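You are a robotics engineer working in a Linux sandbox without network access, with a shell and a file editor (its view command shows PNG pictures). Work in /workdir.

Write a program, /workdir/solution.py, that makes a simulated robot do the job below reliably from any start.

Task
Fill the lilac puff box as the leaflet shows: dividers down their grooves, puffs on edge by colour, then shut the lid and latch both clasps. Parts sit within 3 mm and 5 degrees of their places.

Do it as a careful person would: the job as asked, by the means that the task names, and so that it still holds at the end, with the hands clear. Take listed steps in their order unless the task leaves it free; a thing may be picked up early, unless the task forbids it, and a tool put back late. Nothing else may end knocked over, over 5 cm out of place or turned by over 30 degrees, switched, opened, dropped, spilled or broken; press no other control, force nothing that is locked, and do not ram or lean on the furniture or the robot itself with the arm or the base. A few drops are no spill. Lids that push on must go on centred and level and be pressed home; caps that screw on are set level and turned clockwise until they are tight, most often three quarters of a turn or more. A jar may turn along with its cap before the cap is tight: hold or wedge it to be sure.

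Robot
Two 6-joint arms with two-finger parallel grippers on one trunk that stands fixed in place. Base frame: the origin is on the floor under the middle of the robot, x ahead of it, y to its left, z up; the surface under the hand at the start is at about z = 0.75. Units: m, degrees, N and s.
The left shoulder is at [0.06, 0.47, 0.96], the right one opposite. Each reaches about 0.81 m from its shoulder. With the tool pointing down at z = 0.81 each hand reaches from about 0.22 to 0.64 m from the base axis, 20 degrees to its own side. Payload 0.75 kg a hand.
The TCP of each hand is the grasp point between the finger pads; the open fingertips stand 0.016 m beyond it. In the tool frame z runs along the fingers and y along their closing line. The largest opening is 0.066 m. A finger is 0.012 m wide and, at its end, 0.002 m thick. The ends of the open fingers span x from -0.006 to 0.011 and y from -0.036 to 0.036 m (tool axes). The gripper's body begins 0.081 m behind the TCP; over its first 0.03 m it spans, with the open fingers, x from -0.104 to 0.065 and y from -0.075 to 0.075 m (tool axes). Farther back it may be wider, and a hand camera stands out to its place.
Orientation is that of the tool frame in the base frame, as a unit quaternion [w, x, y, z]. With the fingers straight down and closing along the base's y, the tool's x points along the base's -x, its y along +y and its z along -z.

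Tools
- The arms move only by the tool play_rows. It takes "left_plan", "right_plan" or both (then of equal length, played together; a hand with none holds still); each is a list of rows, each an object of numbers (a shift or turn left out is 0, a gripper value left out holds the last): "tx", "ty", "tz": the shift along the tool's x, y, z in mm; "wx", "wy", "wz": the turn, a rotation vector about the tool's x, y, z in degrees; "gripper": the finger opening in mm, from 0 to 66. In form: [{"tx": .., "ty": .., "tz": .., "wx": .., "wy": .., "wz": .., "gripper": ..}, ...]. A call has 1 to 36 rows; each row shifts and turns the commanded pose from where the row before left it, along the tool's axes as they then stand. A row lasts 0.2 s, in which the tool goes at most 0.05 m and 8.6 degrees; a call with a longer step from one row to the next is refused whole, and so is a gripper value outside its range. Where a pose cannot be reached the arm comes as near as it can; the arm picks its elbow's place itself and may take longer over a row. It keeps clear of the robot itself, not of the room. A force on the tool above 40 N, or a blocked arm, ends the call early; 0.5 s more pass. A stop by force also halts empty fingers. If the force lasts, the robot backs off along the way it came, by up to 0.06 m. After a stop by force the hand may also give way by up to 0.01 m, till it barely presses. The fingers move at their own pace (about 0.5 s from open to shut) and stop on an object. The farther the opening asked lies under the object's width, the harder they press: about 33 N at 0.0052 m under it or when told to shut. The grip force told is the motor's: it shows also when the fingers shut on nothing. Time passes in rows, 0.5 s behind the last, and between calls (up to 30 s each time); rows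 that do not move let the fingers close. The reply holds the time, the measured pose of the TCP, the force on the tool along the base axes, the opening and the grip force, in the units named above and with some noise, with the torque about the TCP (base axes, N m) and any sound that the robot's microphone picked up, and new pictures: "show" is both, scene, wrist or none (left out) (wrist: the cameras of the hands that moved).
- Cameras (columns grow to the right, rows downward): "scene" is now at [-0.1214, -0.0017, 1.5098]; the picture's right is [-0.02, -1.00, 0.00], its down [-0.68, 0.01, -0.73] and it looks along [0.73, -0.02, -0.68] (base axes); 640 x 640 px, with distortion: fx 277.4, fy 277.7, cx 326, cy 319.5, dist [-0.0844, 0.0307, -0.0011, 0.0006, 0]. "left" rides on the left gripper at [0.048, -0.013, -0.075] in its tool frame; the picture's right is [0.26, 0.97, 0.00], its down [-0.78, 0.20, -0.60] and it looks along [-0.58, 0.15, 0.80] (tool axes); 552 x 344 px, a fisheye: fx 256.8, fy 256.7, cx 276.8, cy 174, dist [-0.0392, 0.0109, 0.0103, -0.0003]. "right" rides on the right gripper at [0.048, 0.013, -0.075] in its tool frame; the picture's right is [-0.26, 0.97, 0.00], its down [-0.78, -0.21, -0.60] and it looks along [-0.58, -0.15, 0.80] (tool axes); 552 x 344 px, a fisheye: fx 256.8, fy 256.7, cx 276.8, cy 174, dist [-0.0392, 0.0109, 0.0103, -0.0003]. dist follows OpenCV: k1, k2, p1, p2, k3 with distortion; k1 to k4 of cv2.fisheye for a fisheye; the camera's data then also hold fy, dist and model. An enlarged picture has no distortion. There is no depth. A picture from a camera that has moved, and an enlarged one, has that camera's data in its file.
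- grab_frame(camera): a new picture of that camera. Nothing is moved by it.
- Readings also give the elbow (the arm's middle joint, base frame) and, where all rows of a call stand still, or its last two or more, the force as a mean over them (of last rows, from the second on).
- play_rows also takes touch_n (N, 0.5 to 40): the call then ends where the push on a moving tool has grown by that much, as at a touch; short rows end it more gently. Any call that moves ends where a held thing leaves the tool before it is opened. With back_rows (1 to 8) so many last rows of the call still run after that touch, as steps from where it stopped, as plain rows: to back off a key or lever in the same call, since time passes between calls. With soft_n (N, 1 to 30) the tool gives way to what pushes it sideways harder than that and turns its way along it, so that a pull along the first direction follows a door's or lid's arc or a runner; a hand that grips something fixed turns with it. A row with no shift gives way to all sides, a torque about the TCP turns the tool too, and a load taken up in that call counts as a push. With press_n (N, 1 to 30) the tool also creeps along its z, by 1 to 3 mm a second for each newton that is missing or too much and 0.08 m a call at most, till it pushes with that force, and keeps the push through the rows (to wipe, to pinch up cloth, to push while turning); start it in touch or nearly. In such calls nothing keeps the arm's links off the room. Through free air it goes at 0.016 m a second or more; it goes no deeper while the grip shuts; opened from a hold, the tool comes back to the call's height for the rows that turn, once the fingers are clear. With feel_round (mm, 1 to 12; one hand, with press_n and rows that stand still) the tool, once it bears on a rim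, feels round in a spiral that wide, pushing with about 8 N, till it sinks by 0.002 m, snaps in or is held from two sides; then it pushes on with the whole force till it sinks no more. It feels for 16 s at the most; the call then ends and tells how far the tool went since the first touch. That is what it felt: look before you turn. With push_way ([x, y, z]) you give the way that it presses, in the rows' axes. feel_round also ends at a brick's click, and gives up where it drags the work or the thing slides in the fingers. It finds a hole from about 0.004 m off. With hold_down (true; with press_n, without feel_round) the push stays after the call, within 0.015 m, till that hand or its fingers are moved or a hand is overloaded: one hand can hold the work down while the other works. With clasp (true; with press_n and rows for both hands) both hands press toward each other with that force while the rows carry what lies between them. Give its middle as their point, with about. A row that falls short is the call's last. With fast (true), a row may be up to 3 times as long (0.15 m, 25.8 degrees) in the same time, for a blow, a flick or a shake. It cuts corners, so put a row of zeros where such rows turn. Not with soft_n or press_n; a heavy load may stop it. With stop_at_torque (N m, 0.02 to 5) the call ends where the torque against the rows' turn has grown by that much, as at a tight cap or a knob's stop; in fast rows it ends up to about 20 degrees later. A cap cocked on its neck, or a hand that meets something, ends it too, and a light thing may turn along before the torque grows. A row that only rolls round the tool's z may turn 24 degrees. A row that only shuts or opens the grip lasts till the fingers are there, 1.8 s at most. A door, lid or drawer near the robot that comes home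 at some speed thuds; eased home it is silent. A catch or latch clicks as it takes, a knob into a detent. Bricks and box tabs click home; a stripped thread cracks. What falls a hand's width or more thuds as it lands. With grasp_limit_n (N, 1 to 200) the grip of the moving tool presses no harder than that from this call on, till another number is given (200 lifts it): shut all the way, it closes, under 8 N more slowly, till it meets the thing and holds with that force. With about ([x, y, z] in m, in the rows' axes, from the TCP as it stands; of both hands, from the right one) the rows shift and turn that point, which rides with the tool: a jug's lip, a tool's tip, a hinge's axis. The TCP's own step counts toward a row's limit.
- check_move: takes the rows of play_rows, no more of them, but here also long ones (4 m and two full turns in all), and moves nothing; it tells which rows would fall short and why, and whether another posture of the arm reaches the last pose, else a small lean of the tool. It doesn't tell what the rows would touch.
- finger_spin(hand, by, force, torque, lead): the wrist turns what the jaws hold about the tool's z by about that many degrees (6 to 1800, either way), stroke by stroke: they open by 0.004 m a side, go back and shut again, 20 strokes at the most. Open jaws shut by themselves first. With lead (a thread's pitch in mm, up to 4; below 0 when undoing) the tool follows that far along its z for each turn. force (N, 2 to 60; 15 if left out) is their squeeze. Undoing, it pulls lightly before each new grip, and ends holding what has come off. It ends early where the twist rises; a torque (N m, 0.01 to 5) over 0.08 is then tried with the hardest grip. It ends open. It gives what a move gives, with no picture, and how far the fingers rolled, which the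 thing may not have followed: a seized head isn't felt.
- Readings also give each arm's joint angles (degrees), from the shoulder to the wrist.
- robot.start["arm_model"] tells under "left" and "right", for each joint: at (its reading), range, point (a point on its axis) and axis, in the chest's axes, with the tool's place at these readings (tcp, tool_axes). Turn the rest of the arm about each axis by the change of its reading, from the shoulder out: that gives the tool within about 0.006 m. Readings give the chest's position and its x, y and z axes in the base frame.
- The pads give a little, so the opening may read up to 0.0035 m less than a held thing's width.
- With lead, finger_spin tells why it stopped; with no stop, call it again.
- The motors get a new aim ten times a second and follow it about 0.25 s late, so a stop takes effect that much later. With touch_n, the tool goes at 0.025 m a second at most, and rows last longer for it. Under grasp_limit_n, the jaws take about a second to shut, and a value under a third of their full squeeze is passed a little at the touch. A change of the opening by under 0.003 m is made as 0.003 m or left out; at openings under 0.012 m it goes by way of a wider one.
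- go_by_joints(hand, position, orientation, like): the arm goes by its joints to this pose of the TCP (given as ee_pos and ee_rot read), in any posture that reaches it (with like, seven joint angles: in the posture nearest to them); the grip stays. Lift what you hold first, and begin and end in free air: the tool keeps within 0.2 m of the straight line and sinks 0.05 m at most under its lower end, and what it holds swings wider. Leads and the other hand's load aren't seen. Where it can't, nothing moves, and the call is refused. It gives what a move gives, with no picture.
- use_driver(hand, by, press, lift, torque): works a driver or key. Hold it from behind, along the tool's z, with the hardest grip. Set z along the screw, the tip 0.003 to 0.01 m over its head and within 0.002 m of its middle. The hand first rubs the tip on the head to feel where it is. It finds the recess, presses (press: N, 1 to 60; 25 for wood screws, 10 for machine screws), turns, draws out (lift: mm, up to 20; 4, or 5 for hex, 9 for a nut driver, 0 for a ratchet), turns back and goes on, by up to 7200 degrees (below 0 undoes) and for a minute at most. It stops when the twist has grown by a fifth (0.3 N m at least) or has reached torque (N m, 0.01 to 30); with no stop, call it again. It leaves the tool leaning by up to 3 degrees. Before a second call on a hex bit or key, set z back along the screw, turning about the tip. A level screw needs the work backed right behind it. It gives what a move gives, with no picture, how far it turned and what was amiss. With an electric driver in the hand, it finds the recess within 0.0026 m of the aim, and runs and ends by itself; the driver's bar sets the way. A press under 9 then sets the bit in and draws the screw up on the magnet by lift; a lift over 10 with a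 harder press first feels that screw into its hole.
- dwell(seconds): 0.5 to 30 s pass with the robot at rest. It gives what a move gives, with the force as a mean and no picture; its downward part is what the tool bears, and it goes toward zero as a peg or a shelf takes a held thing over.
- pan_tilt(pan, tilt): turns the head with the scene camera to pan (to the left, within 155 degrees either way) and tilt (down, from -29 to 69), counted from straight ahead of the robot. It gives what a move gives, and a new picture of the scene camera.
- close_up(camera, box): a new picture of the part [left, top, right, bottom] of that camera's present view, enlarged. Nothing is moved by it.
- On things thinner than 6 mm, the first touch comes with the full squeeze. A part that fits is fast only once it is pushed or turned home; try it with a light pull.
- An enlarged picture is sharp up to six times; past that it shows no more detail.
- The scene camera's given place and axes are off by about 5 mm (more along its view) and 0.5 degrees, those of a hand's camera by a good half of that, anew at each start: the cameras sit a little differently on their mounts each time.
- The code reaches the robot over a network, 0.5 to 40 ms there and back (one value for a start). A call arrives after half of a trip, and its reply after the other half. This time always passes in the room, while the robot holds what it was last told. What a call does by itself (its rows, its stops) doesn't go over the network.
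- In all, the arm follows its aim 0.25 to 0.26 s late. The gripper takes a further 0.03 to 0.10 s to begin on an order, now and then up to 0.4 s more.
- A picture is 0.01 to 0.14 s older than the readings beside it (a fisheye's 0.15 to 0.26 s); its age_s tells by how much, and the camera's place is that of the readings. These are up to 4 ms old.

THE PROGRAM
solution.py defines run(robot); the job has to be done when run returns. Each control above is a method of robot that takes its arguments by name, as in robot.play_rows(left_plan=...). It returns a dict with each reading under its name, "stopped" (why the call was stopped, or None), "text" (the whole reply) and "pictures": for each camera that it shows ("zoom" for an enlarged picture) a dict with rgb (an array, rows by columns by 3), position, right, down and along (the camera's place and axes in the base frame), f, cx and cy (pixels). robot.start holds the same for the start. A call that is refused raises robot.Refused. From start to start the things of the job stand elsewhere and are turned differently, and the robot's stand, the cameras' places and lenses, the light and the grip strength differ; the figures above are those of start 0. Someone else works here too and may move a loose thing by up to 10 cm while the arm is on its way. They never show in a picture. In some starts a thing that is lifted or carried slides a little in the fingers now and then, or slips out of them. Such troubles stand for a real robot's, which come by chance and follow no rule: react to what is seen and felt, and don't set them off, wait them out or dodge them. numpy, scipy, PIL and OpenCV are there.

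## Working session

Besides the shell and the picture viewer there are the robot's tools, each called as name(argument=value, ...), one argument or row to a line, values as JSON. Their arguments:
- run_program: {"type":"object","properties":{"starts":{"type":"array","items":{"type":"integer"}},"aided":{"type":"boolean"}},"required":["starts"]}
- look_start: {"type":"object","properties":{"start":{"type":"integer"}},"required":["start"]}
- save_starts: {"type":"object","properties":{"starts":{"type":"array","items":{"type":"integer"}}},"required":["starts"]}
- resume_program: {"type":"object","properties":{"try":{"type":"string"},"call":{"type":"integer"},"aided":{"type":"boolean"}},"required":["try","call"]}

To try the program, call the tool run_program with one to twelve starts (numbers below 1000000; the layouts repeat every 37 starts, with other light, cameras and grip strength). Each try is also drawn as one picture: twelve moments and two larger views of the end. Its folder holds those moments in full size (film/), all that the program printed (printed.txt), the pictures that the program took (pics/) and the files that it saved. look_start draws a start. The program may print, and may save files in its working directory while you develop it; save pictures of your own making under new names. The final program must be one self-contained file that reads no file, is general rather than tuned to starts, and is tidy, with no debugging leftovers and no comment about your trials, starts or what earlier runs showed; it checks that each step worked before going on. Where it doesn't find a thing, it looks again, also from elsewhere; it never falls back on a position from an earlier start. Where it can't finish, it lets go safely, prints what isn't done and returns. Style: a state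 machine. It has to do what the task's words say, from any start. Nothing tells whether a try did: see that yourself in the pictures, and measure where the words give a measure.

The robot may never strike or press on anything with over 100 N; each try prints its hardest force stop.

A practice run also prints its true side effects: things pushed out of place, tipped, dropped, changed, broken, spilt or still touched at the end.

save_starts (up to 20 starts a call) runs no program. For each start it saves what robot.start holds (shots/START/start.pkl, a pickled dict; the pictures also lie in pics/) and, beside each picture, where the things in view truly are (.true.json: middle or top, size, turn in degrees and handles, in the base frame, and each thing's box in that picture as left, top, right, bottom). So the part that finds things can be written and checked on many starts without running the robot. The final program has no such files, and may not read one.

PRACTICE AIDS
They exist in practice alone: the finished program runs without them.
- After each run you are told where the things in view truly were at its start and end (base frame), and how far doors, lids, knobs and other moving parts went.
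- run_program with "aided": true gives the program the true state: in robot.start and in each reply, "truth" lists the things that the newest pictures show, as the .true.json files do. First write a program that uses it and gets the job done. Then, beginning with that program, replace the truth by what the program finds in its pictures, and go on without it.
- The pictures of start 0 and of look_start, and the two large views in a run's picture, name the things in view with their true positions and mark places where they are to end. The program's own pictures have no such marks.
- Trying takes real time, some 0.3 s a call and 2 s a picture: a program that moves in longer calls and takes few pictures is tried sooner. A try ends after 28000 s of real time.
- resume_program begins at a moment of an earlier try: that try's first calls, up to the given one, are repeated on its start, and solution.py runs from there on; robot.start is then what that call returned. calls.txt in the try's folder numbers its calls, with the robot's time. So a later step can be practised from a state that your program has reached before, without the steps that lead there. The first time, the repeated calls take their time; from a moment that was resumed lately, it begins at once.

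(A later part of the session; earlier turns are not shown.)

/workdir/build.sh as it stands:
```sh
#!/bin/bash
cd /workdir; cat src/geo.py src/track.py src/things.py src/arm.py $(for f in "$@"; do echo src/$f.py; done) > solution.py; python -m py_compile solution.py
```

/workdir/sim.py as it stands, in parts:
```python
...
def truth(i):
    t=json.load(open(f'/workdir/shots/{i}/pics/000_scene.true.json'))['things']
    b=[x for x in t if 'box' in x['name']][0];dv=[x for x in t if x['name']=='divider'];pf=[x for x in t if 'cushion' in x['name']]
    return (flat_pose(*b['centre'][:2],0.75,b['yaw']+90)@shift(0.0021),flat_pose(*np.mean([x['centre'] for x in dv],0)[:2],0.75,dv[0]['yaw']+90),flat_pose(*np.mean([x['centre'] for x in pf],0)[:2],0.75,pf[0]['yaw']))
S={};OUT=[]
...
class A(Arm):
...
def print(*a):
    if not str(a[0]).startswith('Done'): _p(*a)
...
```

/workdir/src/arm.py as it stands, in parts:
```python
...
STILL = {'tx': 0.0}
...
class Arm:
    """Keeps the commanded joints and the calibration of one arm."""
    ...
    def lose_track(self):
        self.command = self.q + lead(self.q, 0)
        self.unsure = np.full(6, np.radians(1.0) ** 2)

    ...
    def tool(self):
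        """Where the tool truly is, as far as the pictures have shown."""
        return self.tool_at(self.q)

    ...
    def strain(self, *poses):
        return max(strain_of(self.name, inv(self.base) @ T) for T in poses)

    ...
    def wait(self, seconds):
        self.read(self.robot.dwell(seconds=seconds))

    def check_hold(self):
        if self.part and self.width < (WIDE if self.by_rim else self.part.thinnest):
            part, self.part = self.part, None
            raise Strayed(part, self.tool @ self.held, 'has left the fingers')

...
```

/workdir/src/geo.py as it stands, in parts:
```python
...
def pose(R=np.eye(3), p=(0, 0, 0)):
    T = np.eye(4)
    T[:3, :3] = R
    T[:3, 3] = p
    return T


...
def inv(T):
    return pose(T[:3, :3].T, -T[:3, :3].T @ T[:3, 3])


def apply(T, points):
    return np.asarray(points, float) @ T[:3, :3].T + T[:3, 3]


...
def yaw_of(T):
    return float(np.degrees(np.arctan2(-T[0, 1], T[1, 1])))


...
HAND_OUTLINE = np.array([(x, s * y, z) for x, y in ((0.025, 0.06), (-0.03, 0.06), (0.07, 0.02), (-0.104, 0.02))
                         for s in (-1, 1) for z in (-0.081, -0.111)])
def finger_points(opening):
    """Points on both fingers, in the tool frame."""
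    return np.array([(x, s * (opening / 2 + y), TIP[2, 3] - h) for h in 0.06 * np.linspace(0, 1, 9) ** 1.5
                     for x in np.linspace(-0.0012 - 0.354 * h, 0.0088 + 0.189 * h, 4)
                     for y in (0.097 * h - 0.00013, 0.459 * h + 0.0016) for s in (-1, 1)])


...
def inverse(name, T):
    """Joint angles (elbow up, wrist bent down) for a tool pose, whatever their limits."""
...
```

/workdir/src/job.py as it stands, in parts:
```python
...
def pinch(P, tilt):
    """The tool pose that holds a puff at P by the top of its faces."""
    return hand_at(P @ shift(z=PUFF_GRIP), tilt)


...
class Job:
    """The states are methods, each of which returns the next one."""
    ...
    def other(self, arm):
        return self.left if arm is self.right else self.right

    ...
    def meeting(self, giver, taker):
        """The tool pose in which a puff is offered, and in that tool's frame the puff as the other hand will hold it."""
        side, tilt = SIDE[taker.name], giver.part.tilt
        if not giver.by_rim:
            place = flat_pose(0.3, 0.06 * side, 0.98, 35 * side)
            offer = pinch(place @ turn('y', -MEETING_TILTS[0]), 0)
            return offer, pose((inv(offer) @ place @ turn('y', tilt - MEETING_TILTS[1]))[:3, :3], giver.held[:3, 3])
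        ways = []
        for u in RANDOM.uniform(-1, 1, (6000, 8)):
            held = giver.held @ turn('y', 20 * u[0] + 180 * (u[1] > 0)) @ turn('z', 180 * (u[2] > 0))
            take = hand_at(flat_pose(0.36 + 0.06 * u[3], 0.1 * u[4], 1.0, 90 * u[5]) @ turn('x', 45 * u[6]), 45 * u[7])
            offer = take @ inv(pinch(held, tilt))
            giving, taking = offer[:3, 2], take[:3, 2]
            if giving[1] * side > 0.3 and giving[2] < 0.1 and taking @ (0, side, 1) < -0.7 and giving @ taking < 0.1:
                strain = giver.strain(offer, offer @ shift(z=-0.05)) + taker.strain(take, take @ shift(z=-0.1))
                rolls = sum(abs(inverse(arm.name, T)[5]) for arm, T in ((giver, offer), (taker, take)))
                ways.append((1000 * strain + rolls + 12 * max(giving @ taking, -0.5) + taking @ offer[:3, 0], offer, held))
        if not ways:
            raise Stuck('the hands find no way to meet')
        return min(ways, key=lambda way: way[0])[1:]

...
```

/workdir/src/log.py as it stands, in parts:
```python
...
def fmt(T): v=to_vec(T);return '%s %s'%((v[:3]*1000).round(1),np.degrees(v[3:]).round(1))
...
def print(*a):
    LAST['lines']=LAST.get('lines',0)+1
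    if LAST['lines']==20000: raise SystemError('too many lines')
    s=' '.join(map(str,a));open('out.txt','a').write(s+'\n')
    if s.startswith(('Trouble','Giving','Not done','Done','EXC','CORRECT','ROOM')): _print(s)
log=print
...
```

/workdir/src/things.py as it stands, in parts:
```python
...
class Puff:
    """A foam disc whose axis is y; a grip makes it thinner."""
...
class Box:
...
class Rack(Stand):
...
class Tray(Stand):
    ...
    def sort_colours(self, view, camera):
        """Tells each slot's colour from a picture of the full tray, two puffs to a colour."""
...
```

```bash
cd /workdir && cat > t44.py <<'EOF'
import sys,time
sys.argv=['x']
from sim import *
import sim
def mk(i):
    S.update(bad={},rng=np.random.default_rng(i),state='x')
    class R: Refused=KeyError
    job=Job.__new__(Job);job.robot=R;job.arms=job.left,job.right=A(0,'left'),A(0,'right');job.box,job.rack,job.tray=Box(),Rack(),Tray();job.arm=job.left;job.goal=None;job.strays=[];job.attempts=Counter();S['job']=job
    for t,T in zip((job.box,job.rack,job.tray),truth(i)): t.pose=t.home=T
    job.tray.sort_colours();job.box.dividers=set(range(5))
    for a in job.arms: a.by_rim=False
    return job
if __name__=='__main__':
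  job=mk(0)
  for g in job.arms:
    t=job.other(g)
    for ang in (0,20,45,70,90,110,135,160):
        for tilt in (4,24):
            p=Puff('pink');p.tilt=tilt;g.part=p;g.by_rim=True
            axis=np.array([np.sin(np.radians(ang)),0,np.cos(np.radians(ang))])
            g.held=pose(np.column_stack([(0,1,0),axis,np.cross((0,1,0),axis)]),(0.0038,0,0.0164-0.004+0.0065*np.sin(np.radians(ang))))
            t0=time.time()
            try: offer,held=job.meeting(g,t)
            except Stuck as e: print(g.name,ang,tilt,e);continue
            take=pinch(offer@held,tilt)
            # clearance between the two hands
            pg=apply(offer,np.vstack([finger_points(0.066),HAND_OUTLINE]));pt=apply(take,np.vstack([finger_points(0.03),HAND_OUTLINE]))
            d=np.linalg.norm(pg[:,None]-pt,axis=2)
            print(g.name,ang,tilt,'t %.1f'%(time.time()-t0),'giving',offer[:3,2].round(2),'taking',take[:3,2].round(2),'dot %.2f'%(offer[:3,2]@take[:3,2]),'strain %.0f %.0f'%(1000*g.strain(offer),1000*t.strain(take)),'gap %.0f'%(1000*d.min()),'q',np.degrees(inverse(g.name,offer)).round(),np.degrees(inverse(t.name,take)).round())
EOF
python t44.py
```

```text
left 0 4 t 0.7 giving [ 0.2 -0.9 -0.4] taking [ 0.1  0.4 -0.9] dot -0.00 strain 0 0 gap 24 q [ -39.   14.  111. -101.   33.  -34.] [52. 37. 48. 11. 71. 38.]
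left 0 24 t 0.7 giving [ 0.7 -0.6 -0.4] taking [-0.1  0.5 -0.9] dot -0.00 strain 0 0 gap 18 q [-67.  12. 114. 105.  27.  35.] [49. 30. 60. 25. 73. -3.]
left 20 4 t 0.5 giving [ 0.1 -0.9 -0.5] taking [-0.6  0.6 -0.6] dot -0.32 strain 0 0 gap 27 q [-51.  27.  84. -74.  30.  37.] [29. 33. 68. 52. 95. 24.]
left 20 24 t 0.5 giving [ 0.1 -0.9 -0.5] taking [-0.4  0.6 -0.7] dot -0.30 strain 0 0 gap 28 q [-52.  22.  91. -75.  25.  37.] [32. 27. 74. 49. 84. 23.]
left 45 4 t 0.4 giving [-0.4 -0.9 -0.2] taking [ 0.2  0.8 -0.6] dot -0.68 strain 0 0 gap 30 q [-42.  45.  64. -85.  72.  71.] [ 37.   0. 117.  68.  35.  34.]
left 45 24 t 0.4 giving [ 0.1 -0.9 -0.3] taking [-0.2  0.8 -0.6] dot -0.54 strain 0 0 gap 27 q [ -48.   23.   97. -103.   31.   63.] [33. 19. 89. 55. 64. 35.]
left 70 4 the hands find no way to meet
left 70 24 t 0.4 giving [-0.4 -0.9  0.1] taking [ 0.4  0.6 -0.6] dot -0.80 strain 0 0 gap 31 q [-34.  49.  67. -97.  83.  67.] [ 49.   9. 103.  17.  18. 109.]
left 90 4 the hands find no way to meet
left 90 24 t 0.4 giving [ 0.9 -0.4  0.1] taking [-0.5  0.5 -0.7] dot -0.73 strain 9 0 gap 29 q [-85.  28. 110. 115.  76. 148.] [44. 29. 69. 45. 86. 52.]
left 110 4 t 0.4 giving [ 0.4 -0.9  0.1] taking [-0.3  0.8 -0.6] dot -0.86 strain 74 0 gap 29 q [ -40.   14.  136. -152.   66.  -56.] [45. 39. 59. 57. 64. 45.]
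left 110 24 t 0.4 giving [-0.3 -0.9  0. ] taking [ 0.4  0.6 -0.7] dot -0.74 strain 0 0 gap 29 q [ -36.   42.   81. -101.   76. -108.] [ 49.   7. 104.  17.  23. 108.]
left 135 4 t 0.4 giving [-0.1 -1.  -0.1] taking [ 0.4  0.7 -0.6] dot -0.71 strain 0 0 gap 32 q [ -37.   37.   87. -105.   64.  -29.] [ 46.   8. 104.  38.  20.  13.]
left 135 24 t 0.4 giving [-0.1 -1.  -0. ] taking [ 0.5  0.7 -0.6] dot -0.70 strain 0 0 gap 29 q [ -26.   25.  114. -107.   75.  -13.] [ 61.  22.  85. -14.  18.  67.]
left 160 4 t 0.5 giving [ 0.1 -1.  -0.2] taking [-0.   0.6 -0.8] dot -0.34 strain 0 0 gap 30 q [ -46.   27.   96. -110.   39.  -48.] [40. 17. 83. 31. 62. 22.]
left 160 24 t 0.5 giving [ 0.8 -0.5 -0.3] taking [-0.3  0.7 -0.7] dot -0.33 strain 0 0 gap 31 q [-74.  15. 113. 108.  41.  60.] [ 43.  24.  76.  45.  68. -21.]
right 0 4 t 0.7 giving [ 0.7  0.6 -0.5] taking [-0.2 -0.5 -0.9] dot -0.00 strain 0 0 gap 26 q [ 70.  18. 101. -86.  24. -76.] [-44.  20.  76. -29.  73.   7.]
right 0 24 t 0.7 giving [ 0.8  0.4 -0.3] taking [-0.1 -0.5 -0.9] dot 0.00 strain 0 0 gap 30 q [  74.   13.  118. -105.   46.  -54.] [-53.  33.  54. -21.  74.   9.]
right 20 4 t 0.5 giving [ 0.1  0.9 -0.5] taking [-0.5 -0.7 -0.6] dot -0.33 strain 0 0 gap 27 q [ 53.   9. 110.  78.  28. -51.] [-41.  24.  84. -58.  74. -22.]
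right 20 24 t 0.5 giving [ 0.1  0.9 -0.5] taking [-0.4 -0.7 -0.6] dot -0.32 strain 0 0 gap 31 q [ 49.  32.  74.  60.  36. -35.] [-27.  29.  73. -53.  84. -17.]
right 45 4 t 0.4 giving [-0.3  0.9 -0.1] taking [-0.  -0.8 -0.5] dot -0.71 strain 0 0 gap 33 q [ 33.  24. 104.  92.  76. -99.] [-49.  17.  96. -65.  39. -38.]
right 45 24 t 0.4 giving [-0.4  0.9 -0.2] taking [ 0.1 -0.8 -0.6] dot -0.59 strain 0 0 gap 29 q [ 46.  31.  86.  87.  62. -55.] [-43.  -2. 119. -62.  36. -54.]
right 70 4 the hands find no way to meet
right 70 24 t 0.4 giving [-0.2  1.  -0. ] taking [ 0.3 -0.8 -0.5] dot -0.84 strain 0 0 gap 33 q [ 26.  27. 104. 100.  79. -90.] [-52.  21.  90. -55.  20. -62.]
right 90 4 the hands find no way to meet
right 90 24 t 0.4 giving [0.3 1.  0.1] taking [-0.6 -0.6 -0.6] dot -0.76 strain 75 0 gap 30 q [ 49.  11. 141. 153.  69. 140.] [ -47.   40.   56.  -55.   85. -134.]
right 110 4 t 0.4 giving [-0.5  0.9  0.1] taking [ 0.4 -0.7 -0.6] dot -0.86 strain 0 3 gap 29 q [26. 39. 90. 94. 94. 97.] [ -58.   19.   90.   -2.   16. -128.]
right 110 24 t 0.4 giving [-0.   1.  -0.1] taking [ 0.2 -0.8 -0.6] dot -0.69 strain 0 0 gap 27 q [ 44.  33.  90. 110.  51. 105.] [-37.   6. 109. -59.  34. -51.]
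right 135 4 t 0.4 giving [-0.1  1.  -0. ] taking [ 0.3 -0.7 -0.6] dot -0.71 strain 0 0 gap 31 q [ 22.  26. 110. 103.  76.  16.] [-55.  31.  68. -16.  33. -36.]
right 135 24 t 0.4 giving [-0.1  1.  -0. ] taking [ 0.  -0.7 -0.7] dot -0.70 strain 0 0 gap 28 q [ 27.  16. 128. 107.  78.  47.] [-57.  28.  71. -32.  45. -56.]
right 160 4 t 0.5 giving [ 0.1  0.9 -0.4] taking [ 0.3 -0.7 -0.7] dot -0.34 strain 0 0 gap 29 q [40. 22. 98. 92. 38. 36.] [-47.  15.  92. -31.  28. -14.]
right 160 24 t 0.5 giving [ 0.2  0.9 -0.3] taking [-0.1 -0.6 -0.8] dot -0.34 strain 0 0 gap 28 q [44. 23. 97. 99. 33. 74.] [-37.  28.  69. -39.  70. -19.]
```

```bash
cd /workdir && sed -i "s/@ turn('x', 45 \* u\[6\]), 45 \* u\[7\])/@ turn('x', 80 * u[6]), 60 * u[7])/; s/RANDOM.uniform(-1, 1, (6000, 8))/RANDOM.uniform(-1, 1, (12000, 8))/" src/job.py && python t44.py | cut -c1-190
```

```text
left 0 4 t 1.2 giving [ 0.1 -1.  -0.2] taking [ 0.6  0.2 -0.8] dot -0.00 strain 0 0 gap 24 q [ -30.   20.  110. -106.   55.    2.] [ 65.  40.  47. -27.  67.  67.]
left 0 24 t 1.2 giving [ 0.8 -0.5 -0.4] taking [-0.1  0.5 -0.9] dot -0.00 strain 0 0 gap 21 q [-76.   8. 120. 103.  38.  38.] [55. 24. 70. 23. 65. -1.]
left 20 4 t 1.0 giving [ 0.2 -0.7 -0.7] taking [-0.5  0.8 -0.4] dot -0.33 strain 0 0 gap 29 q [-54.  26.  74. -24.  40.   2.] [27. 34. 74. 67. 89. -0.]
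left 20 24 t 1.0 giving [ 0.2 -0.6 -0.8] taking [-0.6  0.8 -0.3] dot -0.34 strain 0 0 gap 27 q [-54.  28.  68. -15.  48.  -2.] [27. 42. 64. 71. 94. -3.]
left 45 4 t 0.9 giving [ 0.4 -0.7 -0.6] taking [-0.5  0.8 -0.1] dot -0.70 strain 0 0 gap 32 q [-51.  10. 102. -21.  18.  11.] [33. 48. 60. 83. 88. -7.]
left 45 24 t 1.0 giving [ 0.1 -0.8 -0.6] taking [-0.1  0.9 -0.3] dot -0.54 strain 0 0 gap 27 q [-48.  24.  81. -45.  37.  14.] [29. 22. 97. 82. 62.  7.]
left 70 4 t 0.8 giving [-0.3 -1.  -0.1] taking [ 0.2  0.9 -0.4] dot -0.91 strain 0 0 gap 32 q [ -43.   39.   80. -101.   66.   80.] [ 36.   1. 127. 105.  37.   3.]
left 70 24 t 0.9 giving [-0.2 -1.  -0.1] taking [ 0.2  0.9 -0.3] dot -0.92 strain 0 0 gap 32 q [-38.  39.  79. -98.  66.  85.] [ 33.  12. 113. 100.  44.   0.]
left 90 4 t 0.7 giving [ 0.8 -0.6  0.1] taking [-0.7  0.7 -0.1] dot -0.98 strain 27 0 gap 34 q [-82.  33. 101. 126.  66.  24.] [ 30.  33.  87.  75.  99. -22.]
left 90 24 t 0.8 giving [ 0.9 -0.3 -0. ] taking [-0.6  0.5 -0.6] dot -0.73 strain 0 0 gap 29 q [-86.  34.  92. 103.  69. -18.] [37. 31. 70. 50. 96. 46.]
left 110 4 t 0.8 giving [-0.2 -1.   0.1] taking [ 0.1  0.9 -0.4] dot -0.93 strain 0 0 gap 31 q [ -26.   27.  113. -104.   86.  -37.] [50. 24. 89. 79. 33. -2.]
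left 110 24 t 0.8 giving [ 0.7 -0.7 -0.3] taking [-0.5  0.8 -0.3] dot -0.77 strain 0 0 gap 30 q [-75.  21. 100. 108.  32.  21.] [28. 22. 98. 74. 82.  2.]
left 135 4 t 0.9 giving [-0.1 -1.   0.1] taking [ 0.4  0.6 -0.7] dot -0.69 strain 0 0 gap 28 q [ -28.   35.  100. -109.   79.   -0.] [55. 25. 74.  4. 37. 36.]
left 135 24 t 0.9 giving [ 0.1 -1.  -0.2] taking [ 0.1  0.8 -0.6] dot -0.70 strain 0 0 gap 30 q [ -36.   22.  107. -108.   51.  -51.] [41. 23. 85. 60. 44.  5.]
left 160 4 t 1.0 giving [ 0.1 -0.8 -0.5] taking [ 0.3  0.8 -0.5] dot -0.33 strain 0 0 gap 26 q [-37.  17. 100. -72.  38. -41.] [49. 18. 94. 52. 18. -5.]
left 160 24 t 1.0 giving [ 0.3 -0.8 -0.4] taking [ 0.1  0.8 -0.7] dot -0.33 strain 0 0 gap 30 q [ -49.   12.  111. -104.   21.  -59.] [45. 16. 90. 47. 43.  4.]
right 0 4 t 1.1 giving [ 0.2  0.9 -0.3] taking [ 0.2 -0.4 -0.9] dot -0.00 strain 0 0 gap 26 q [ 41.  15. 112. 108.  35.  26.] [-55.  27.  63.  -3.  62. -45.]
right 0 24 t 1.1 giving [ 0.8  0.6 -0.3] taking [ 0.  -0.5 -0.9] dot -0.00 strain 0 0 gap 21 q [  69.   28.   93. -107.   32.  -46.] [-41.  16.  82. -23.  62.  15.]
right 20 4 t 0.9 giving [ 0.1  0.7 -0.8] taking [-0.6 -0.8 -0.3] dot -0.34 strain 0 0 gap 31 q [53. 24. 76. 25. 44. -7.] [-29.  36.  74. -71.  90.   1.]
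right 20 24 t 0.9 giving [ 0.2  0.6 -0.8] taking [-0.5 -0.8 -0.3] dot -0.33 strain 0 0 gap 30 q [48.  6. 99. 19. 43. -7.] [-41.  44.  61. -78.  75.   0.]
right 45 4 t 0.8 giving [ 0.4  0.7 -0.6] taking [-0.5 -0.9 -0.1] dot -0.68 strain 0 0 gap 30 q [ 49.   0. 113.  26.  18. -15.] [-39.  46.  63. -87.  77.   6.]
right 45 24 t 0.9 giving [ 0.3  0.7 -0.6] taking [-0.1 -0.9 -0.3] dot -0.54 strain 0 0 gap 27 q [ 49.   7. 104.  37.  23. -14.] [-39.  26.  93. -90.  55.   6.]
right 70 4 t 0.8 giving [-0.3  0.9 -0. ] taking [ 0.3 -0.8 -0.5] dot -0.88 strain 0 0 gap 30 q [ 47.  37.  87. 105.  68. -76.] [-45.  -7. 131. -97.  24. -27.]
right 70 24 t 0.8 giving [-0.2  1.  -0.1] taking [ 0.3 -0.8 -0.4] dot -0.83 strain 0 0 gap 33 q [ 30.  33.  89.  93.  72. -76.] [-45.  17.  99. -85.  22. -32.]
right 90 4 t 0.7 giving [-0.   1.   0.1] taking [-0.1 -1.  -0.1] dot -0.99 strain 4 0 gap 32 q [ 26.  28. 110. 112.  78.  28.] [-40.  38.  79. -99.  58.  37.]
right 90 24 t 0.7 giving [0.9 0.3 0.1] taking [-0.7 -0.7 -0.4] dot -0.87 strain 5 0 gap 34 q [  80.   37.   90. -113.   71.  168.] [-30.  37.  70. -65.  97.  -8.]
right 110 4 t 0.7 giving [-0.1  1.   0.1] taking [ 0.  -0.9 -0.4] dot -0.94 strain 0 0 gap 32 q [ 23.  30. 105. 104.  81.  46.] [-44.  32.  77. -77.  41.  -1.]
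right 110 24 t 0.7 giving [-0.2  1.   0.1] taking [ 0.2 -0.9 -0.5] dot -0.93 strain 0 0 gap 31 q [ 34.  37.  94. 110.  76.  62.] [-42.  15. 102. -82.  30.  -5.]
right 135 4 t 0.8 giving [ 0.   1.  -0.2] taking [ 0.  -0.8 -0.5] dot -0.69 strain 0 0 gap 28 q [ 39.  13. 119. 108.  52.  26.] [-49.  16.  97. -65.  36.   9.]
right 135 24 t 0.8 giving [ 0.8  0.5 -0.4] taking [-0.5 -0.8 -0.5] dot -0.58 strain 0 0 gap 29 q [  79.   -1.  131. -100.   46.  -38.] [-48.  38.  63. -65.  71.   5.]
right 160 4 t 0.9 giving [ 0.3  0.9 -0.4] taking [ 0.1 -0.7 -0.7] dot -0.34 strain 0 0 gap 29 q [ 53.  27.  92. 107.  20.  35.] [-36.   7. 102. -44.  44.   9.]
right 160 24 t 0.9 giving [ 0.7  0.6 -0.5] taking [-0.3 -0.7 -0.6] dot -0.33 strain 0 0 gap 32 q [  64.    1.  126. -108.   23.  -63.] [-47.  38.  56. -50.  69.   8.]
```

```bash
cd /workdir && cat > src/p8.py <<'EOF'

# dev: the fingers open by themselves now and then
def truth_now(robot):
    t=robot.grab_frame(camera='scene').get('truth',[]);return t['things'] if isinstance(t,dict) else t
def tell(robot,name,tag):
    B=LAST['things'][0].pose
    c=[x for x in truth_now(robot) if (x['name']=='divider' if name=='divider' else 'cushion' in x['name'] and name.split()[0] in x['name'])]
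    print('   ',tag,name,[(tuple((apply(inv(B),x['centre'])*1000).round().astype(int).tolist()),round(x['yaw']-yaw_of(B)),x['tilt']) for x in c])
_send2=Arm.send
def _sendslip(a,rows,**k):
    if 'rng' not in LAST: LAST['rng']=np.random.default_rng(int(abs(a.robot.start['right_ee_pos'][0])*1e4)+SEED);LAST['drops']=0
    rng=LAST['rng']
    if a.part is not None and isinstance(a.part,DROP_KINDS):
        if not hasattr(a.part,'fuse'): a.part.fuse=int(rng.integers(4,FUSE)) if rng.random()<DROP_P and LAST['drops']<MAX_DROPS else 10**6
        moving=[i for i,r in enumerate(rows) if 'wx' in r]
        if len(rows)>3 and a.part.fuse<len(moving) and not k and not any('gripper' in r for r in rows) and not (LAST['state']=='hand_over' and all(x.part for x in LAST['job'].arms)):
            n=min(moving[a.part.fuse],32);a.part.fuse=10**6;LAST['drops']+=1
            rows=[dict(r) for r in (rows+[STILL]*3)[:n+3]];rows[n]['gripper']=min(66,1000*a.width+16);name=a.part.name
            a.robot.play_rows(**{a.name+'_plan':rows});a.robot.play_rows(**{a.name+'_plan':[{'gripper':0},STILL,STILL]})
            a.wait(1.0);a.lose_track();print('DROP',name,'in',LAST['state'],a.name,'at',fmt(inv(LAST['things'][0].pose)@a.tool@a.held));tell(a.robot,name,'lies')
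            a.check_hold();return
        a.part.fuse-=min(len(moving),a.part.fuse)
    _send2(a,rows,**k)
Arm.send=_sendslip
_ji=Job.__init__
def _init(j,r): _ji(j,r);LAST['job']=j
Job.__init__=_init
_ps=Job.pick_stray
def _pick(j):
    name=j.strays[0].part.name;tell(j.robot,name,'before');r=_ps(j);tell(j.robot,name,'after');return r
Job.pick_stray=_pick
SEED=0;DROP_KINDS=(Puff,);DROP_P=0.45;FUSE=70;MAX_DROPS=4
EOF
sed -i "s/'Done','EXC','CORRECT','ROOM'))/'Done','EXC','ROOM','DROP'))/" src/log.py; ./build.sh job log p8 && echo ok
```

```text
ok
```

run_program(
  starts=[3,9,12],
  aided=true,
)

```text
start 3: the program ran to its end; ended at 1286 s after 822 calls; force stops 7, the hardest at 52 N; side effects: pb purple puff0 on the floor; picture: runs/037_start3/film.png
truly, at the start (base frame, m): lilac puff box middle [0.416, 0.036, 0.779], turned -102.0 degrees; divider middle [0.476, 0.408, 0.785], turned -83.0 degrees; divider middle [0.481, 0.37, 0.785], turned -83.0 degrees; divider middle [0.485, 0.332, 0.785], turned -83.0 degrees; divider middle [0.49, 0.295, 0.785], turned -83.0 degrees; divider middle [0.495, 0.257, 0.785], turned -83.0 degrees; brown cushion puff middle [0.417, -0.184, 0.785], turned -15.0 degrees; brown cushion puff middle [0.455, -0.356, 0.785], turned -15.0 degrees; purple cushion puff middle [0.313, -0.265, 0.785], turned -15.0 degrees; purple cushion puff middle [0.481, -0.255, 0.785], turned -15.0 degrees; pink cushion puff middle [0.378, -0.335, 0.785], turned -15.0 degrees; pink cushion puff middle [0.34, -0.164, 0.785], turned -15.0 degrees; yellow cushion puff middle [0.404, -0.235, 0.785], turned -15.0 degrees; yellow cushion puff middle [0.468, -0.305, 0.785], turned -15.0 degrees; green cushion puff middle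 [0.327, -0.214, 0.785], turned -15.0 degrees; green cushion puff middle [0.391, -0.285, 0.785], turned -15.0 degrees
truly, at the end (base frame, m): lilac puff box middle [0.229, 0.413, 0.779], turned -90.0 degrees; divider middle [0.231, 0.5, 0.781], turned -90.0 degrees; divider middle [0.365, 0.567, 0.751], turned -113.0 degrees; divider middle [0.231, 0.413, 0.781], turned -90.0 degrees; divider middle [0.232, 0.369, 0.781], turned -90.0 degrees; divider middle [0.232, 0.325, 0.781], turned -90.0 degrees; brown cushion puff middle [0.499, 0.257, 0.801], turned -171.0 degrees; brown cushion puff middle [0.211, 0.514, 0.781], turned 1.0 degrees; purple cushion puff middle [-0.301, 0.659, 0.027], turned -180.0 degrees; purple cushion puff middle [0.481, -0.255, 0.785], turned -15.0 degrees; pink cushion puff middle [0.378, -0.335, 0.785], turned -15.0 degrees; pink cushion puff middle [0.34, -0.164, 0.785], turned -15.0 degrees; yellow cushion puff middle [0.404, -0.235, 0.785], turned -15.0 degrees; yellow cushion puff middle [0.468, -0.305, 0.785], turned -15.0 degrees; green cushion puff middle [0.327, -0.214, 0.785], turned -15.0 degrees; green cushion puff middle [0.391, -0.285, 0.785], turned -15.0 degrees
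DROP purple puff in seat_puff left at [-0.9 57.7 90.8] [-0.1 -0.1 -0.2]
Trouble: the purple puff has left the fingers
Trouble: the box is not where it was
DROP brown puff in pick_stray left at [ 20.5 113.3  90.5] [0.9 4.  0.3]
Trouble: the brown puff has left the fingers
DROP brown puff in lay_aside left at [ 48.5 221.7  89.1] [ 0.2  0.3 19.4]
Trouble: the brown puff has left the fingers
DROP brown puff in drop_puff left at [ -1.2 102.4  44. ] [ 0.4 -0.3 -0.3]
Trouble: the left arm was stopped: stopped in row 1 (left hand): the force on the tool passed its limit at 52 N (the readings are from after the stop); the commanded pose is now the measured one
Trouble: the left arm was stopped: stopped in row 7 (left hand): the force on the tool passed its limit at 43 N (the readings are from after the stop); the commanded pose is now the measured one
Trouble: the left arm was stopped: stopped in row 8 (left hand): the force on the tool passed its limit at 40 N (the readings are from after the stop); the commanded pose is now the measured one
Trouble: the left arm was stopped: stopped in row 8 (left hand): the force on the tool passed its limit at 40 N (the readings are from after the stop); the commanded pose is now the measured one
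Trouble: the left arm was stopped: stopped in row 5 (left hand): the force on the tool passed its limit at 41 N (the readings are from after the stop); the commanded pose is now the measured one
Trouble: the left arm was stopped: stopped in row 6 (left hand): the force on the tool passed its limit at 44 N (the readings are from after the stop); the commanded pose is now the measured one
Trouble: the left arm was stopped: stopped in row 6 (left hand): the force on the tool passed its limit at 40 N (the readings are from after the stop); the commanded pose is now the measured one
Trouble: the brown puff has left the fingers
Trouble: the box does not show from above
Trouble: the box does not show from above
Trouble: the box does not show from above
Trouble: the box does not show from above
Trouble: the box does not show from above
Trouble: the box does not show from above
Trouble: the box does not show from above
Trouble: the box does not show from above
Trouble: the box does not show from above
Not done: 12 puffs to set in place, 1 lid to shut, 2 clasps to latch
Done score: n 15 worst P2 938.6 P5 775.3 P3 767.1 yaw 23

start 9: the program ran to its end; ended at 1031 s after 666 calls; force stops 0; side effects: pb brown puff0 on the floor; picture: runs/037_start9/film.png
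truly, at the start (base frame, m): lilac puff box middle [0.45, -0.009, 0.779], turned -71.0 degrees; divider middle [0.53, 0.383, 0.785], turned -118.0 degrees; divider middle [0.512, 0.349, 0.785], turned -118.0 degrees; divider middle [0.495, 0.316, 0.785], turned -118.0 degrees; divider middle [0.477, 0.282, 0.785], turned -118.0 degrees; divider middle [0.459, 0.248, 0.785], turned -118.0 degrees; brown cushion puff middle [0.436, -0.238, 0.785], turned 7.0 degrees; brown cushion puff middle [0.534, -0.384, 0.785], turned 7.0 degrees; purple cushion puff middle [0.369, -0.351, 0.785], turned 7.0 degrees; purple cushion puff middle [0.522, -0.28, 0.785], turned 7.0 degrees; pink cushion puff middle [0.455, -0.393, 0.785], turned 7.0 degrees; pink cushion puff middle [0.357, -0.248, 0.785], turned 7.0 degrees; yellow cushion puff middle [0.442, -0.29, 0.785], turned 7.0 degrees; yellow cushion puff middle [0.528, -0.332, 0.785], turned 7.0 degrees; green cushion puff middle [0.363, -0.3, 0.785], turned 7.0 degrees; green cushion puff middle [0.449, -0.342, 0.785], turned 7.0 degrees
truly, at the end (base frame, m): lilac puff box middle [0.449, -0.019, 0.779], turned -70.0 degrees; divider middle [0.42, 0.064, 0.781], turned -70.0 degrees; divider middle [0.436, 0.023, 0.781], turned -70.0 degrees; divider middle [0.451, -0.019, 0.781], turned -70.0 degrees; divider middle [0.467, -0.059, 0.781], turned -70.0 degrees; divider middle [0.481, -0.101, 0.781], turned -70.0 degrees; brown cushion puff middle [0.313, 0.128, 0.008], turned -123.0 degrees; brown cushion puff middle [0.412, 0.09, 0.781], turned 19.0 degrees; purple cushion puff middle [0.426, 0.053, 0.781], turned -159.0 degrees; purple cushion puff middle [0.433, 0.036, 0.781], turned 20.0 degrees; pink cushion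 puff middle [0.455, -0.393, 0.785], turned 7.0 degrees; pink cushion puff middle [0.356, -0.244, 0.786], turned -58.0 degrees; yellow cushion puff middle [0.447, -0.29, 0.785], turned -172.0 degrees; yellow cushion puff middle [0.528, -0.332, 0.785], turned 7.0 degrees; green cushion puff middle [0.363, -0.299, 0.785], turned 7.0 degrees; green cushion puff middle [0.449, -0.342, 0.785], turned 7.0 degrees
DROP purple puff in hand_over right at [ -98.  -184.9  142.2] [-22.5 -36.   -5.5]
Trouble: the purple puff has left the fingers
Trouble: the offered puff does not show
Trouble: the offered puff does not show
Trouble: the offered puff does not show
Trouble: the purple puff has left the fingers
DROP purple puff in drop_puff right at [-1.  55.3 41.8] [-0.1 -0.1 -0.3]
Trouble: the purple puff has left the fingers
DROP brown puff in drop_puff left at [ 0.2 99.5 37.4] [-0.1 -0.1  0. ]
Trouble: the brown puff has left the fingers
Trouble: the right arm was stopped: stopped in row 5 (left hand): the held thing left the tool; the commanded pose is now the measured one
Trouble: the brown puff has left the fingers
Trouble: the box does not show from above
Giving up: seeking a brown puff has failed 6 times
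Not done: 9 puffs to set in place, 1 lid to shut, 2 clasps to latch
Done score: n 15 worst P0 779.8 P5 387.2 P7 292.4 yaw 37

start 12: the program ran to its end; ended at 307 s after 203 calls; force stops 1, the hardest at 40 N; side effects: none; picture: runs/037_start12/film.png
truly, at the start (base frame, m): lilac puff box middle [0.406, 0.113, 0.779], turned -91.0 degrees; divider middle [0.328, 0.476, 0.785], turned -56.0 degrees; divider middle [0.349, 0.445, 0.785], turned -56.0 degrees; divider middle [0.37, 0.413, 0.785], turned -56.0 degrees; divider middle [0.391, 0.381, 0.785], turned -56.0 degrees; divider middle [0.412, 0.35, 0.785], turned -56.0 degrees; brown cushion puff middle [0.427, -0.08, 0.785], turned -1.0 degrees; brown cushion puff middle [0.504, -0.238, 0.785], turned -1.0 degrees; purple cushion puff middle [0.345, -0.182, 0.785], turned -1.0 degrees; purple cushion puff middle [0.506, -0.134, 0.785], turned -1.0 degrees; pink cushion puff middle [0.424, -0.236, 0.785], turned -1.0 degrees; pink cushion puff middle [0.347, -0.078, 0.785], turned -1.0 degrees; yellow cushion puff middle [0.426, -0.132, 0.785], turned -1.0 degrees; yellow cushion puff middle [0.505, -0.186, 0.785], turned -1.0 degrees; green cushion puff middle [0.346, -0.13, 0.785], turned -1.0 degrees; green cushion puff middle [0.425, -0.184, 0.785], turned -1.0 degrees
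truly, at the end (base frame, m): lilac puff box middle [0.399, 0.11, 0.779], turned -85.0 degrees; divider middle [0.328, 0.477, 0.785], turned -56.0 degrees; divider middle [0.389, 0.4, 0.775], turned 121.0 degrees; divider middle [0.401, 0.11, 0.781], turned -85.0 degrees; divider middle [0.405, 0.066, 0.781], turned -85.0 degrees; divider middle [0.409, 0.023, 0.781], turned -85.0 degrees; brown cushion puff middle [0.427, -0.08, 0.785], turned -1.0 degrees; brown cushion puff middle [0.504, -0.238, 0.785], turned -1.0 degrees; purple cushion puff middle [0.345, -0.182, 0.785], turned -1.0 degrees; purple cushion puff middle [0.506, -0.134, 0.785], turned -1.0 degrees; pink cushion puff middle [0.424, -0.236, 0.785], turned -1.0 degrees; pink cushion puff middle [0.347, -0.078, 0.785], turned -1.0 degrees; yellow cushion puff middle [0.426, -0.132, 0.785], turned -1.0 degrees; yellow cushion puff middle [0.505, -0.186, 0.785], turned -1.0 degrees; green cushion puff middle [0.346, -0.13, 0.785], turned -1.0 degrees; green cushion puff middle [0.425, -0.184, 0.785], turned -1.0 degrees
Trouble: the left arm was stopped: stopped in row 9 (left hand): the force on the tool passed its limit at 40 N (the readings are from after the stop); the commanded pose is now the measured one
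Giving up: setting in divider 1 has failed 8 times
Not done: 2 dividers to set in, 12 puffs to set in place, 1 lid to shut, 2 clasps to latch
Done score: n 15 worst P1 462.7 P5 360.2 P3 352.9 yaw 29
```

```bash
cd /workdir/runs/037_start3 && n=$(grep -n "DROP purple" out.txt | head -1 | cut -d: -f1); sed -n "$((n-6)),$((n+150))p" out.txt | cut -c1-200
```

```text
  64    spot purple puff s 0.80 n 61 [-0.   0.5  0.3] [-0.1 -0.  -0. ]
  65    held ok s 0.74 n 56 by [ 0.6  0.2 -0.1] [ 1.  -0.  -0.3] at [-129.8    4.8  229.8] [-11.   28.3  47. ]
STATE seat_puff call 262 t 402 goal 3
  66 l box ok  s 0.73 n 96 moved [-0.   2.7 -0.2] tip [ -2.2  55.1 121.8] [-0.2 -4.1  0.4]
  66    held ok s 0.78 n 59 by [ 1.6 -0.  -1.5] [-0.5 -0.   0. ] at [  0.5  55.3 102.2] [0.2 0.2 0. ]
    ribbon -14.229918974846981
DROP purple puff in seat_puff left at [-0.9 57.7 90.8] [-0.1 -0.1 -0.2]
    lies purple puff [((12, 52, 31), -1, 90), ((115, -277, 35), -4, 90)]
Trouble: the purple puff has left the fingers
STATE check_puffs call 268 t 409 goal 3
  67 l box ok  s 0.72 n 54 moved [ 0.3 -2.3  0.1] tip [ -3.3 105.2  96.3] [-0.4 -3.1  0.5]
  67    spot brown puff s 0.82 n 63 [ 1.  -0.  -0.6] [ 0.6 -0.   0.5]
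SEEN left 0 [ 0.5 -0.   0. ] [ 0.6 -0.   0.5]
  67    spot brown puff s 0.79 n 61 [-0.4 -0.5 -0.4] [ 0.4 -0.   0.2]
SEEN left 1 [-0.7 -0.5  0. ] [ 0.4 -0.   0.2]
STATE find_stray call 272 t 413 goal 3
  68 l box ok  s 0.89 n 123 moved [ 0.7  0.7 -0.1] tip [ 54.5  82.8 206.6] [  1.7 -10.   10.4]
  68    spot purple puff s 0.90 n 71 [2.9 0.3 0.7] [ -4.4  -0.4 169.3]
    stray [12.7 55.5 30.7] [ -4.6  -0.8 179.9] [-0.18 -0.98 -0.01]
  69 l box ok  s 0.95 n 75 moved [-1.3  0.8 -0. ] tip [ 73.4  53.1 147.5] [-0.6 -9.8 -9.2]
  69    spot purple puff s 0.88 n 45 [-1.  -0.2 21.3] [  0.5   3.5 -10.4]
    stray [10.4 54.8 51.3] [0.2 3.5 0.3] [0.18 0.98 0.  ]
    before purple puff [((12, 53, 31), -1, 90), ((115, -277, 35), -4, 90)]
STATE pick_stray call 280 t 422 goal 3
    grip (np.float64(0.14291730978540026), 0.028) [10.7 55.6 66.9] [0.2 1.2 0.3]
  70 l box ok  s 0.81 n 95 moved [-1.1 -0.   0. ] tip [ 12.1  52.7 102.1] [-0.   1.2  0.3]
  70    spot purple puff s 0.87 n 67 [  2.2   0.  -20.1] [ 0.2 -0.  -0. ]
    reached [-0.3  0.6  0.2] [ 0.1  0.  -0.2]
    width 0.0
    after purple puff [((13, 53, 31), -1, 90), ((116, -277, 35), -4, 90)]
STATE check_puffs call 292 t 442 goal 3
  71 l box ok  s 0.74 n 71 moved [-0.4  1.5 -0.1] tip [ -2.3  99.3 103.3] [ 0.4 -3.7  0.2]
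  71    spot brown puff s 0.77 n 59 [ 1.   0.1 -0.4] [1.5 0.  0.6]
SEEN left 0 [0.7 0.1 0. ] [1.5 0.  0.6]
  71    spot brown puff s 0.74 n 57 [-0.5 -0.7 -0.4] [ 0.7 -0.   0.1]
SEEN left 1 [-0.8 -0.7  0. ] [ 0.7 -0.   0.1]
STATE find_stray call 295 t 445 goal 3
  72 l box ok  s 0.89 n 112 moved [ 2.7 -1.8  0.1] tip [ 55.5  92.3 207.4] [  2.5 -10.4  30.4]
  72    spot purple puff s 0.94 n 73 [ 2.5 -0.3  1.4] [  0.1   0.  -10.6]
    stray [12.9 55.5 31.4] [0.1 0.  0.1] [0.18 0.98 0.  ]
  73 l box ok  s 0.95 n 73 moved [-1.3  0.5  0. ] tip [ 74.4  55.4 149. ] [-0.7 -9.8 -9.1]
  73    spot purple puff s 0.89 n 47 [-0.4  0.3 11.1] [-39.2   3.4 165.1]
    stray [11.8 55.1 41.1] [  41.6    0.3 -175. ] [-0.18 -0.98 -0.  ]
    before purple puff [((12, 53, 31), -1, 90), ((115, -277, 35), -4, 90)]
STATE pick_stray call 303 t 455 goal 3
    grip (np.float64(0.2671003511295557), 0.028) [13.  52.4 57.7] [0.1 4.4 0.2]
  74 l box ok  s 0.82 n 81 moved [-1.  -0.5  0. ] tip [16.5 51.3 92.5] [-0.5  4.1  0.2]
  74    spot purple puff s 0.88 n 68 [ 4.7  0.7 -8.8] [-0.3 -0.   0.1]
    reached [-0.  -0.1  0.6] [-0.1  0.2 -0.1]
    width 0.0
    after purple puff [((13, 54, 31), -1, 90), ((116, -276, 35), -4, 90)]
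STATE check_puffs call 313 t 472 goal 3
  75 l box ok  s 0.73 n 69 moved [ 0.7  2.2 -0.1] tip [ -1.1 100.1 101. ] [ 0.2 -3.8  0.1]
  75    spot brown puff s 0.83 n 64 [ 1.1 -0.6 -0.4] [ 1.3 -0.   0.4]
SEEN left 0 [ 0.9 -0.6  0. ] [ 1.3 -0.   0.4]
  75    spot brown puff s 0.79 n 61 [-0.3 -1.2 -0.5] [ 0.8 -0.  -0. ]
SEEN left 1 [-0.6 -1.2  0. ] [ 0.8 -0.  -0. ]
STATE find_stray call 317 t 476 goal 3
  76 l box ok  s 0.93 n 119 moved [ 1.7 -1.4 -0. ] tip [ 55.   91.8 208. ] [  2.7 -10.2  30.5]
  76    spot purple puff s 0.94 n 73 [ 2.3 -0.2 -0.2] [  1.5  11.4 -10.7]
    stray [13.3 54.9 29.8] [ 0.4 11.5  0.1] [0.19 0.98 0.01]
  77 l box ok  s 0.92 n 72 moved [ 0.2 -1.1 -0.1] tip [ 76.6  54.  149.4] [ -0.9 -10.1  -9.1]
  77    spot purple puff s 0.88 n 46 [-0.5  0.1  3.5] [ 15.1  -1.3 168.5]
    stray [13.3 54.6 33.5] [ -16.1   -0.2 -179.2] [-0.19 -0.98  0.  ]
    before purple puff [((10, 55, 31), -1, 90), ((115, -276, 35), -4, 90)]
STATE pick_stray call 325 t 486 goal 3
    grip (np.float64(14.561505586072842), 0.028) [ 6.4 57.2 46. ] [  44.7   -0.1 -174.3]
  78 l box ok  s 0.74 n 78 moved [-1.5  2.5 -0.3] tip [-10.4  58.1  75.4] [  44.5    0.8 -174.3]
  78    spot purple puff s 0.82 n 63 [ 1.  -2.5 -2.5] [ 0.1 -0.  -0.4]
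    reached [-0.2  1.   0.1] [ 0.2 -0.1 -0.1]
    width 0.0121
    after purple puff [((-9, 57, 82), -1, 89), ((118, -277, 35), -4, 90)]
STATE seat_puff call 335 t 511 goal 3
  79 l box NO  s 0.27 n 30 moved [2.1 1.1 0.7] tip [ -2.4  57.5 119.7] [ 0.  -3.6 -0.2]
  80 l box ok {'wide': True} s 0.88 n 173 moved [-21.2   9.3   1.5] tip [ 17.1  -8.4 220.5] [-0.5 -9.9 -1.5]
  81 l box ok  s 0.68 n 85 moved [ 1.8  1.2 -0.2] tip [ -0.5  55.2 119.9] [ 0.1 -4.2  0.4]
  81    held ok s 0.87 n 66 by [-3.8 -0.  -6.7] [ 2.4  0.  -0.5] at [-3.3 55.2 98.5] [ 2.5 -0.3 -0.1]
    ribbon -41.98480667176412
STATE drop_puff call 345 t 528 goal 3
  82 l box ok  s 0.62 n 51 moved [ 2.6 -3.5 -0. ] tip [ 4.2 56.6 85. ] [-3.5  3.7  0.6]
  82    held ok s 0.83 n 63 by [ 0.6  0.2 -0.2] [ 0.7 -0.   0.2] at [-0.8 55.5 64.1] [-0.5 -0.7  0.1]
  83 l box NO  s 0.32 n 18 moved [-0.  -4.9 -0.1] tip [ 5.  54.2 63.7] [-3.5  4.1  0.6]
  83    held ok s 0.69 n 52 by [5.4 0.1 5.9] [ 0.7 -0.   0.7] at [ 5.1 53.3 48.7] [ 0.2 -0.3  0.9]
  84 l box NO  s 0.24 n 13 moved [ 2.  -2.9 -0.4] tip [ 2.3 56.1 63.2] [-4.3  3.8 -0.1]
  84    held ok s 0.83 n 63 by [ 3.9 -0.1 -4.7] [-0.4 -0.  -0. ] at [ 6.6 54.8 43.6] [-1.  -0.7  0.2]
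  85 l box NO  s 0.25 n 13 moved [ 0.5 -4.6 -0.1] tip [-4.4 54.9 60.5] [-3.4  4.  -0.5]
  85    held ok s 0.88 n 67 by [2.4 0.1 1.1] [ 0.3 -0.   0.2] at [ 2.1 54.  42. ] [ 0.1 -0.4 -0.1]
  86 l box NO  s 0.18 n 9 moved [ 1.8 -3.7 -0.3] tip [-12.4  55.5  56.3] [-3.4  5.1 -0.6]
  86    held ok s 0.92 n 70 by [ 3.1 -0.1  1.3] [-0.7 -0.   0.3] at [-3.1 54.5 38.9] [-0.6  0.7  0.2]
AT left 3 [-2.1 -2.2  7.9] [-0.6  0.7  0.2]
  87 l box NO  s 0.19 n 11 moved [ 2.8 -0.6 -0.4] tip [-21.5  66.5  65.4] [-0.5  8.3 -0.3]
Trouble: the box is not where it was
STATE survey call 375 t 562 goal 3
  survey tray [ 403.7 -254.   750. ] [  0.    0.  -14.1]
  survey box [416.4  56.9 750. ] [  0.    0.  -10.8]
  survey rack [489.9 341.5 750. ] [0.  0.  7.9]
STATE check_puffs call 380 t 571 goal 3
  heard thud
  heard thud
  88 l box ok  s 0.44 n 34 moved [-3.2  0.   0. ] tip [  3.4 102.8  94.7] [ 0.4 -4.   0.1]
  88    spot brown puff s 0.39 n 30 False
SEEN left 0 False
  88    spot brown puff s 0.37 n 26 False
SEEN left 1 False
STATE check_puffs call 383 t 578 goal 3
  89 l box NO  s 0.26 n 32 moved [-2.2 -4.2  0.1] tip [-0.3 57.6 98.6] [ 0.3 -3.7  0.2]
  90 l box ok {'wide': True} s 0.90 n 189 moved [ 9.8  2.2 -0.3] tip [-11.    2.1 219.2] [ 0.8 -9.1  0.3]
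  91 l box ok  s 0.76 n 96 moved [ 0.4  0.  -0.1] tip [ 2.8 59.2 99.8] [-0.2 -4.2  0.4]
  91    spot purple puff s 0.00 n 0 False
SEEN left 3 False
STATE find_stray call 392 t 587 goal 3
  92 l box ok  s 0.91 n 131 moved [-2.  -2.7  0.1] tip [ 24.4 107.3 198. ] [  0.6   5.3 -29.8]
  92    spot brown puff s 0.52 n 41 [ 1.5  0.2 11.9] [ 3.6  0.8 16.8]
    stray [ 18.  107.   41.9] [ 3.5  1.1 27. ] [-0.29  0.96  0.06]
  93 l box ok  s 0.83 n 59 moved [-0.3  3.2 -0. ] tip [ 54.2  95.3 136.3] [  2.2   5.5 -29.6]
  93    spot brown puff s 0.91 n 70 [ 4.9  7.7 -0.4] [ -0.6  -1.6 169.9]
    stray [ 19.8 116.6  29.6] [   0.5    1.7 -179.8] [-0.17 -0.98 -0.02]
    before brown puff [((22, 95, 31), 2, 90), ((22, 113, 31), -1, 90)]
STATE pick_stray call 400 t 596 goal 3
    grip (np.float64(6.560918917210257), 0.018) [ 19.9 115.6  46.5] [1.1 0.3 0.2]
  94 l box ok  s 0.85 n 53 moved [ 1.5  0.3 -0.1] tip [ 20.  114.2  82.6] [ 1.  -0.3  0.2]
  94    spot brown puff s 0.93 n 71 [-1.9 -0.1  0.1] [-0.  -0.   0.1]
    reached [-0.8  0.6 -2.1] [ 0.1 -0.1 -0.2]
    width 0.0097
DROP brown puff in pick_stray left at [ 20.5 113.3  90.5] [0.9 4.  0.3]
    lies brown puff [((20, 95, 30), 2, 90), ((21, 111, 30), 0, 90)]
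Trouble: the brown puff has left the fingers
STATE find_stray call 412 t 616 goal 1
  95 l box ok  s 0.90 n 133 moved [-0.8 -3.6  0. ] tip [ 26.4  88.9 195.7] [  0.7   4.9 -29.9]
  95    spot brown puff s 0.49 n 38 [ 0.9 -2.1 30.1] [-33.8  31.  171.1]
    stray [ 18.3 105.   60.1] [  35.6  -27.2 -166.9] [-0.11 -0.94  0.33]
  96 l box ok  s 0.85 n 58 moved [-0.3  3.4  0. ] tip [ 53.5  96.2 135.8] [  2.2   5.2 -29.4]
  96    spot brown puff s 0.86 n 67 [ 5.1  7.4 -0.5] [ -0.5  -1.7 171.5]
    stray [ 19.7 116.   29.5] [   0.3    1.8 -178.2] [-0.15 -0.99 -0.02]
    before brown puff [((21, 95, 30), 2, 90), ((23, 112, 30), 0, 90)]
STATE pick_stray call 420 t 625 goal 1
    grip (np.float64(5.569372149982526), 0.018) [ 18.2 115.3  47. ] [ 1.2 -4.9  1.7]
  97 l box ok  s 0.81 n 57 moved [ 1.4  0.8 -0.1] tip [ 15.1 114.7  85. ] [ 1.4 -5.3  1.9]
  97    spot brown puff s 0.92 n 70 [-1.8 -0.4 -0.1] [ 0.3 -0.  -0.2]
    reached [-0.8 -2.  -2.4] [0.1 0.  0. ]
    width 0.0097
    after brown puff [((20, 93, 30), 2, 90), ((15, 109, 87), 1, 90)]
STATE lay_aside call 430 t 642 goal 1
DROP brown puff in lay_aside left at [ 48.5 221.7  89.1] [ 0.2  0.3 19.4]
    lies brown puff [((20, 93, 30), 2, 90), ((47, 181, 22), 9, 139)]
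Trouble: the brown puff has left the fingers
STATE find_stray call 436 t 649 goal 1
  98 l box ok  s 0.91 n 177 moved [ 3.  -3.4  0.2] tip [ 49.6  32.5 203.6] [ -2.9  -9.1 -30.6]
  98    spot no guess
    stray False False
STATE scan_table call 440 t 655 goal 1
    scan ['[ 502.3 -249.8  790. ] [0. 0. 0.]']
STATE find_stray call 443 t 661 goal 1
  99 l box ok  s 0.87 n 123 moved [ 3.   0.4 -0.2] tip [ 69.5  88.5 208. ] [ -2.6  -9.8 -30. ]
  99    spot brown puff s 0.95 n 52 [43.3 82.2 -7.4] [51.9 54.4 64.8]
    stray [ 42.5 187.2  22.6] [47.6 60.  73.6] [-0.31  0.19  0.93]
  100 l rack ok  s 0.80 n 41 moved [-0.7 -1.4  0.1] tip [  27.2 -114.   139.1] [  1.    4.8 -28.3]
```

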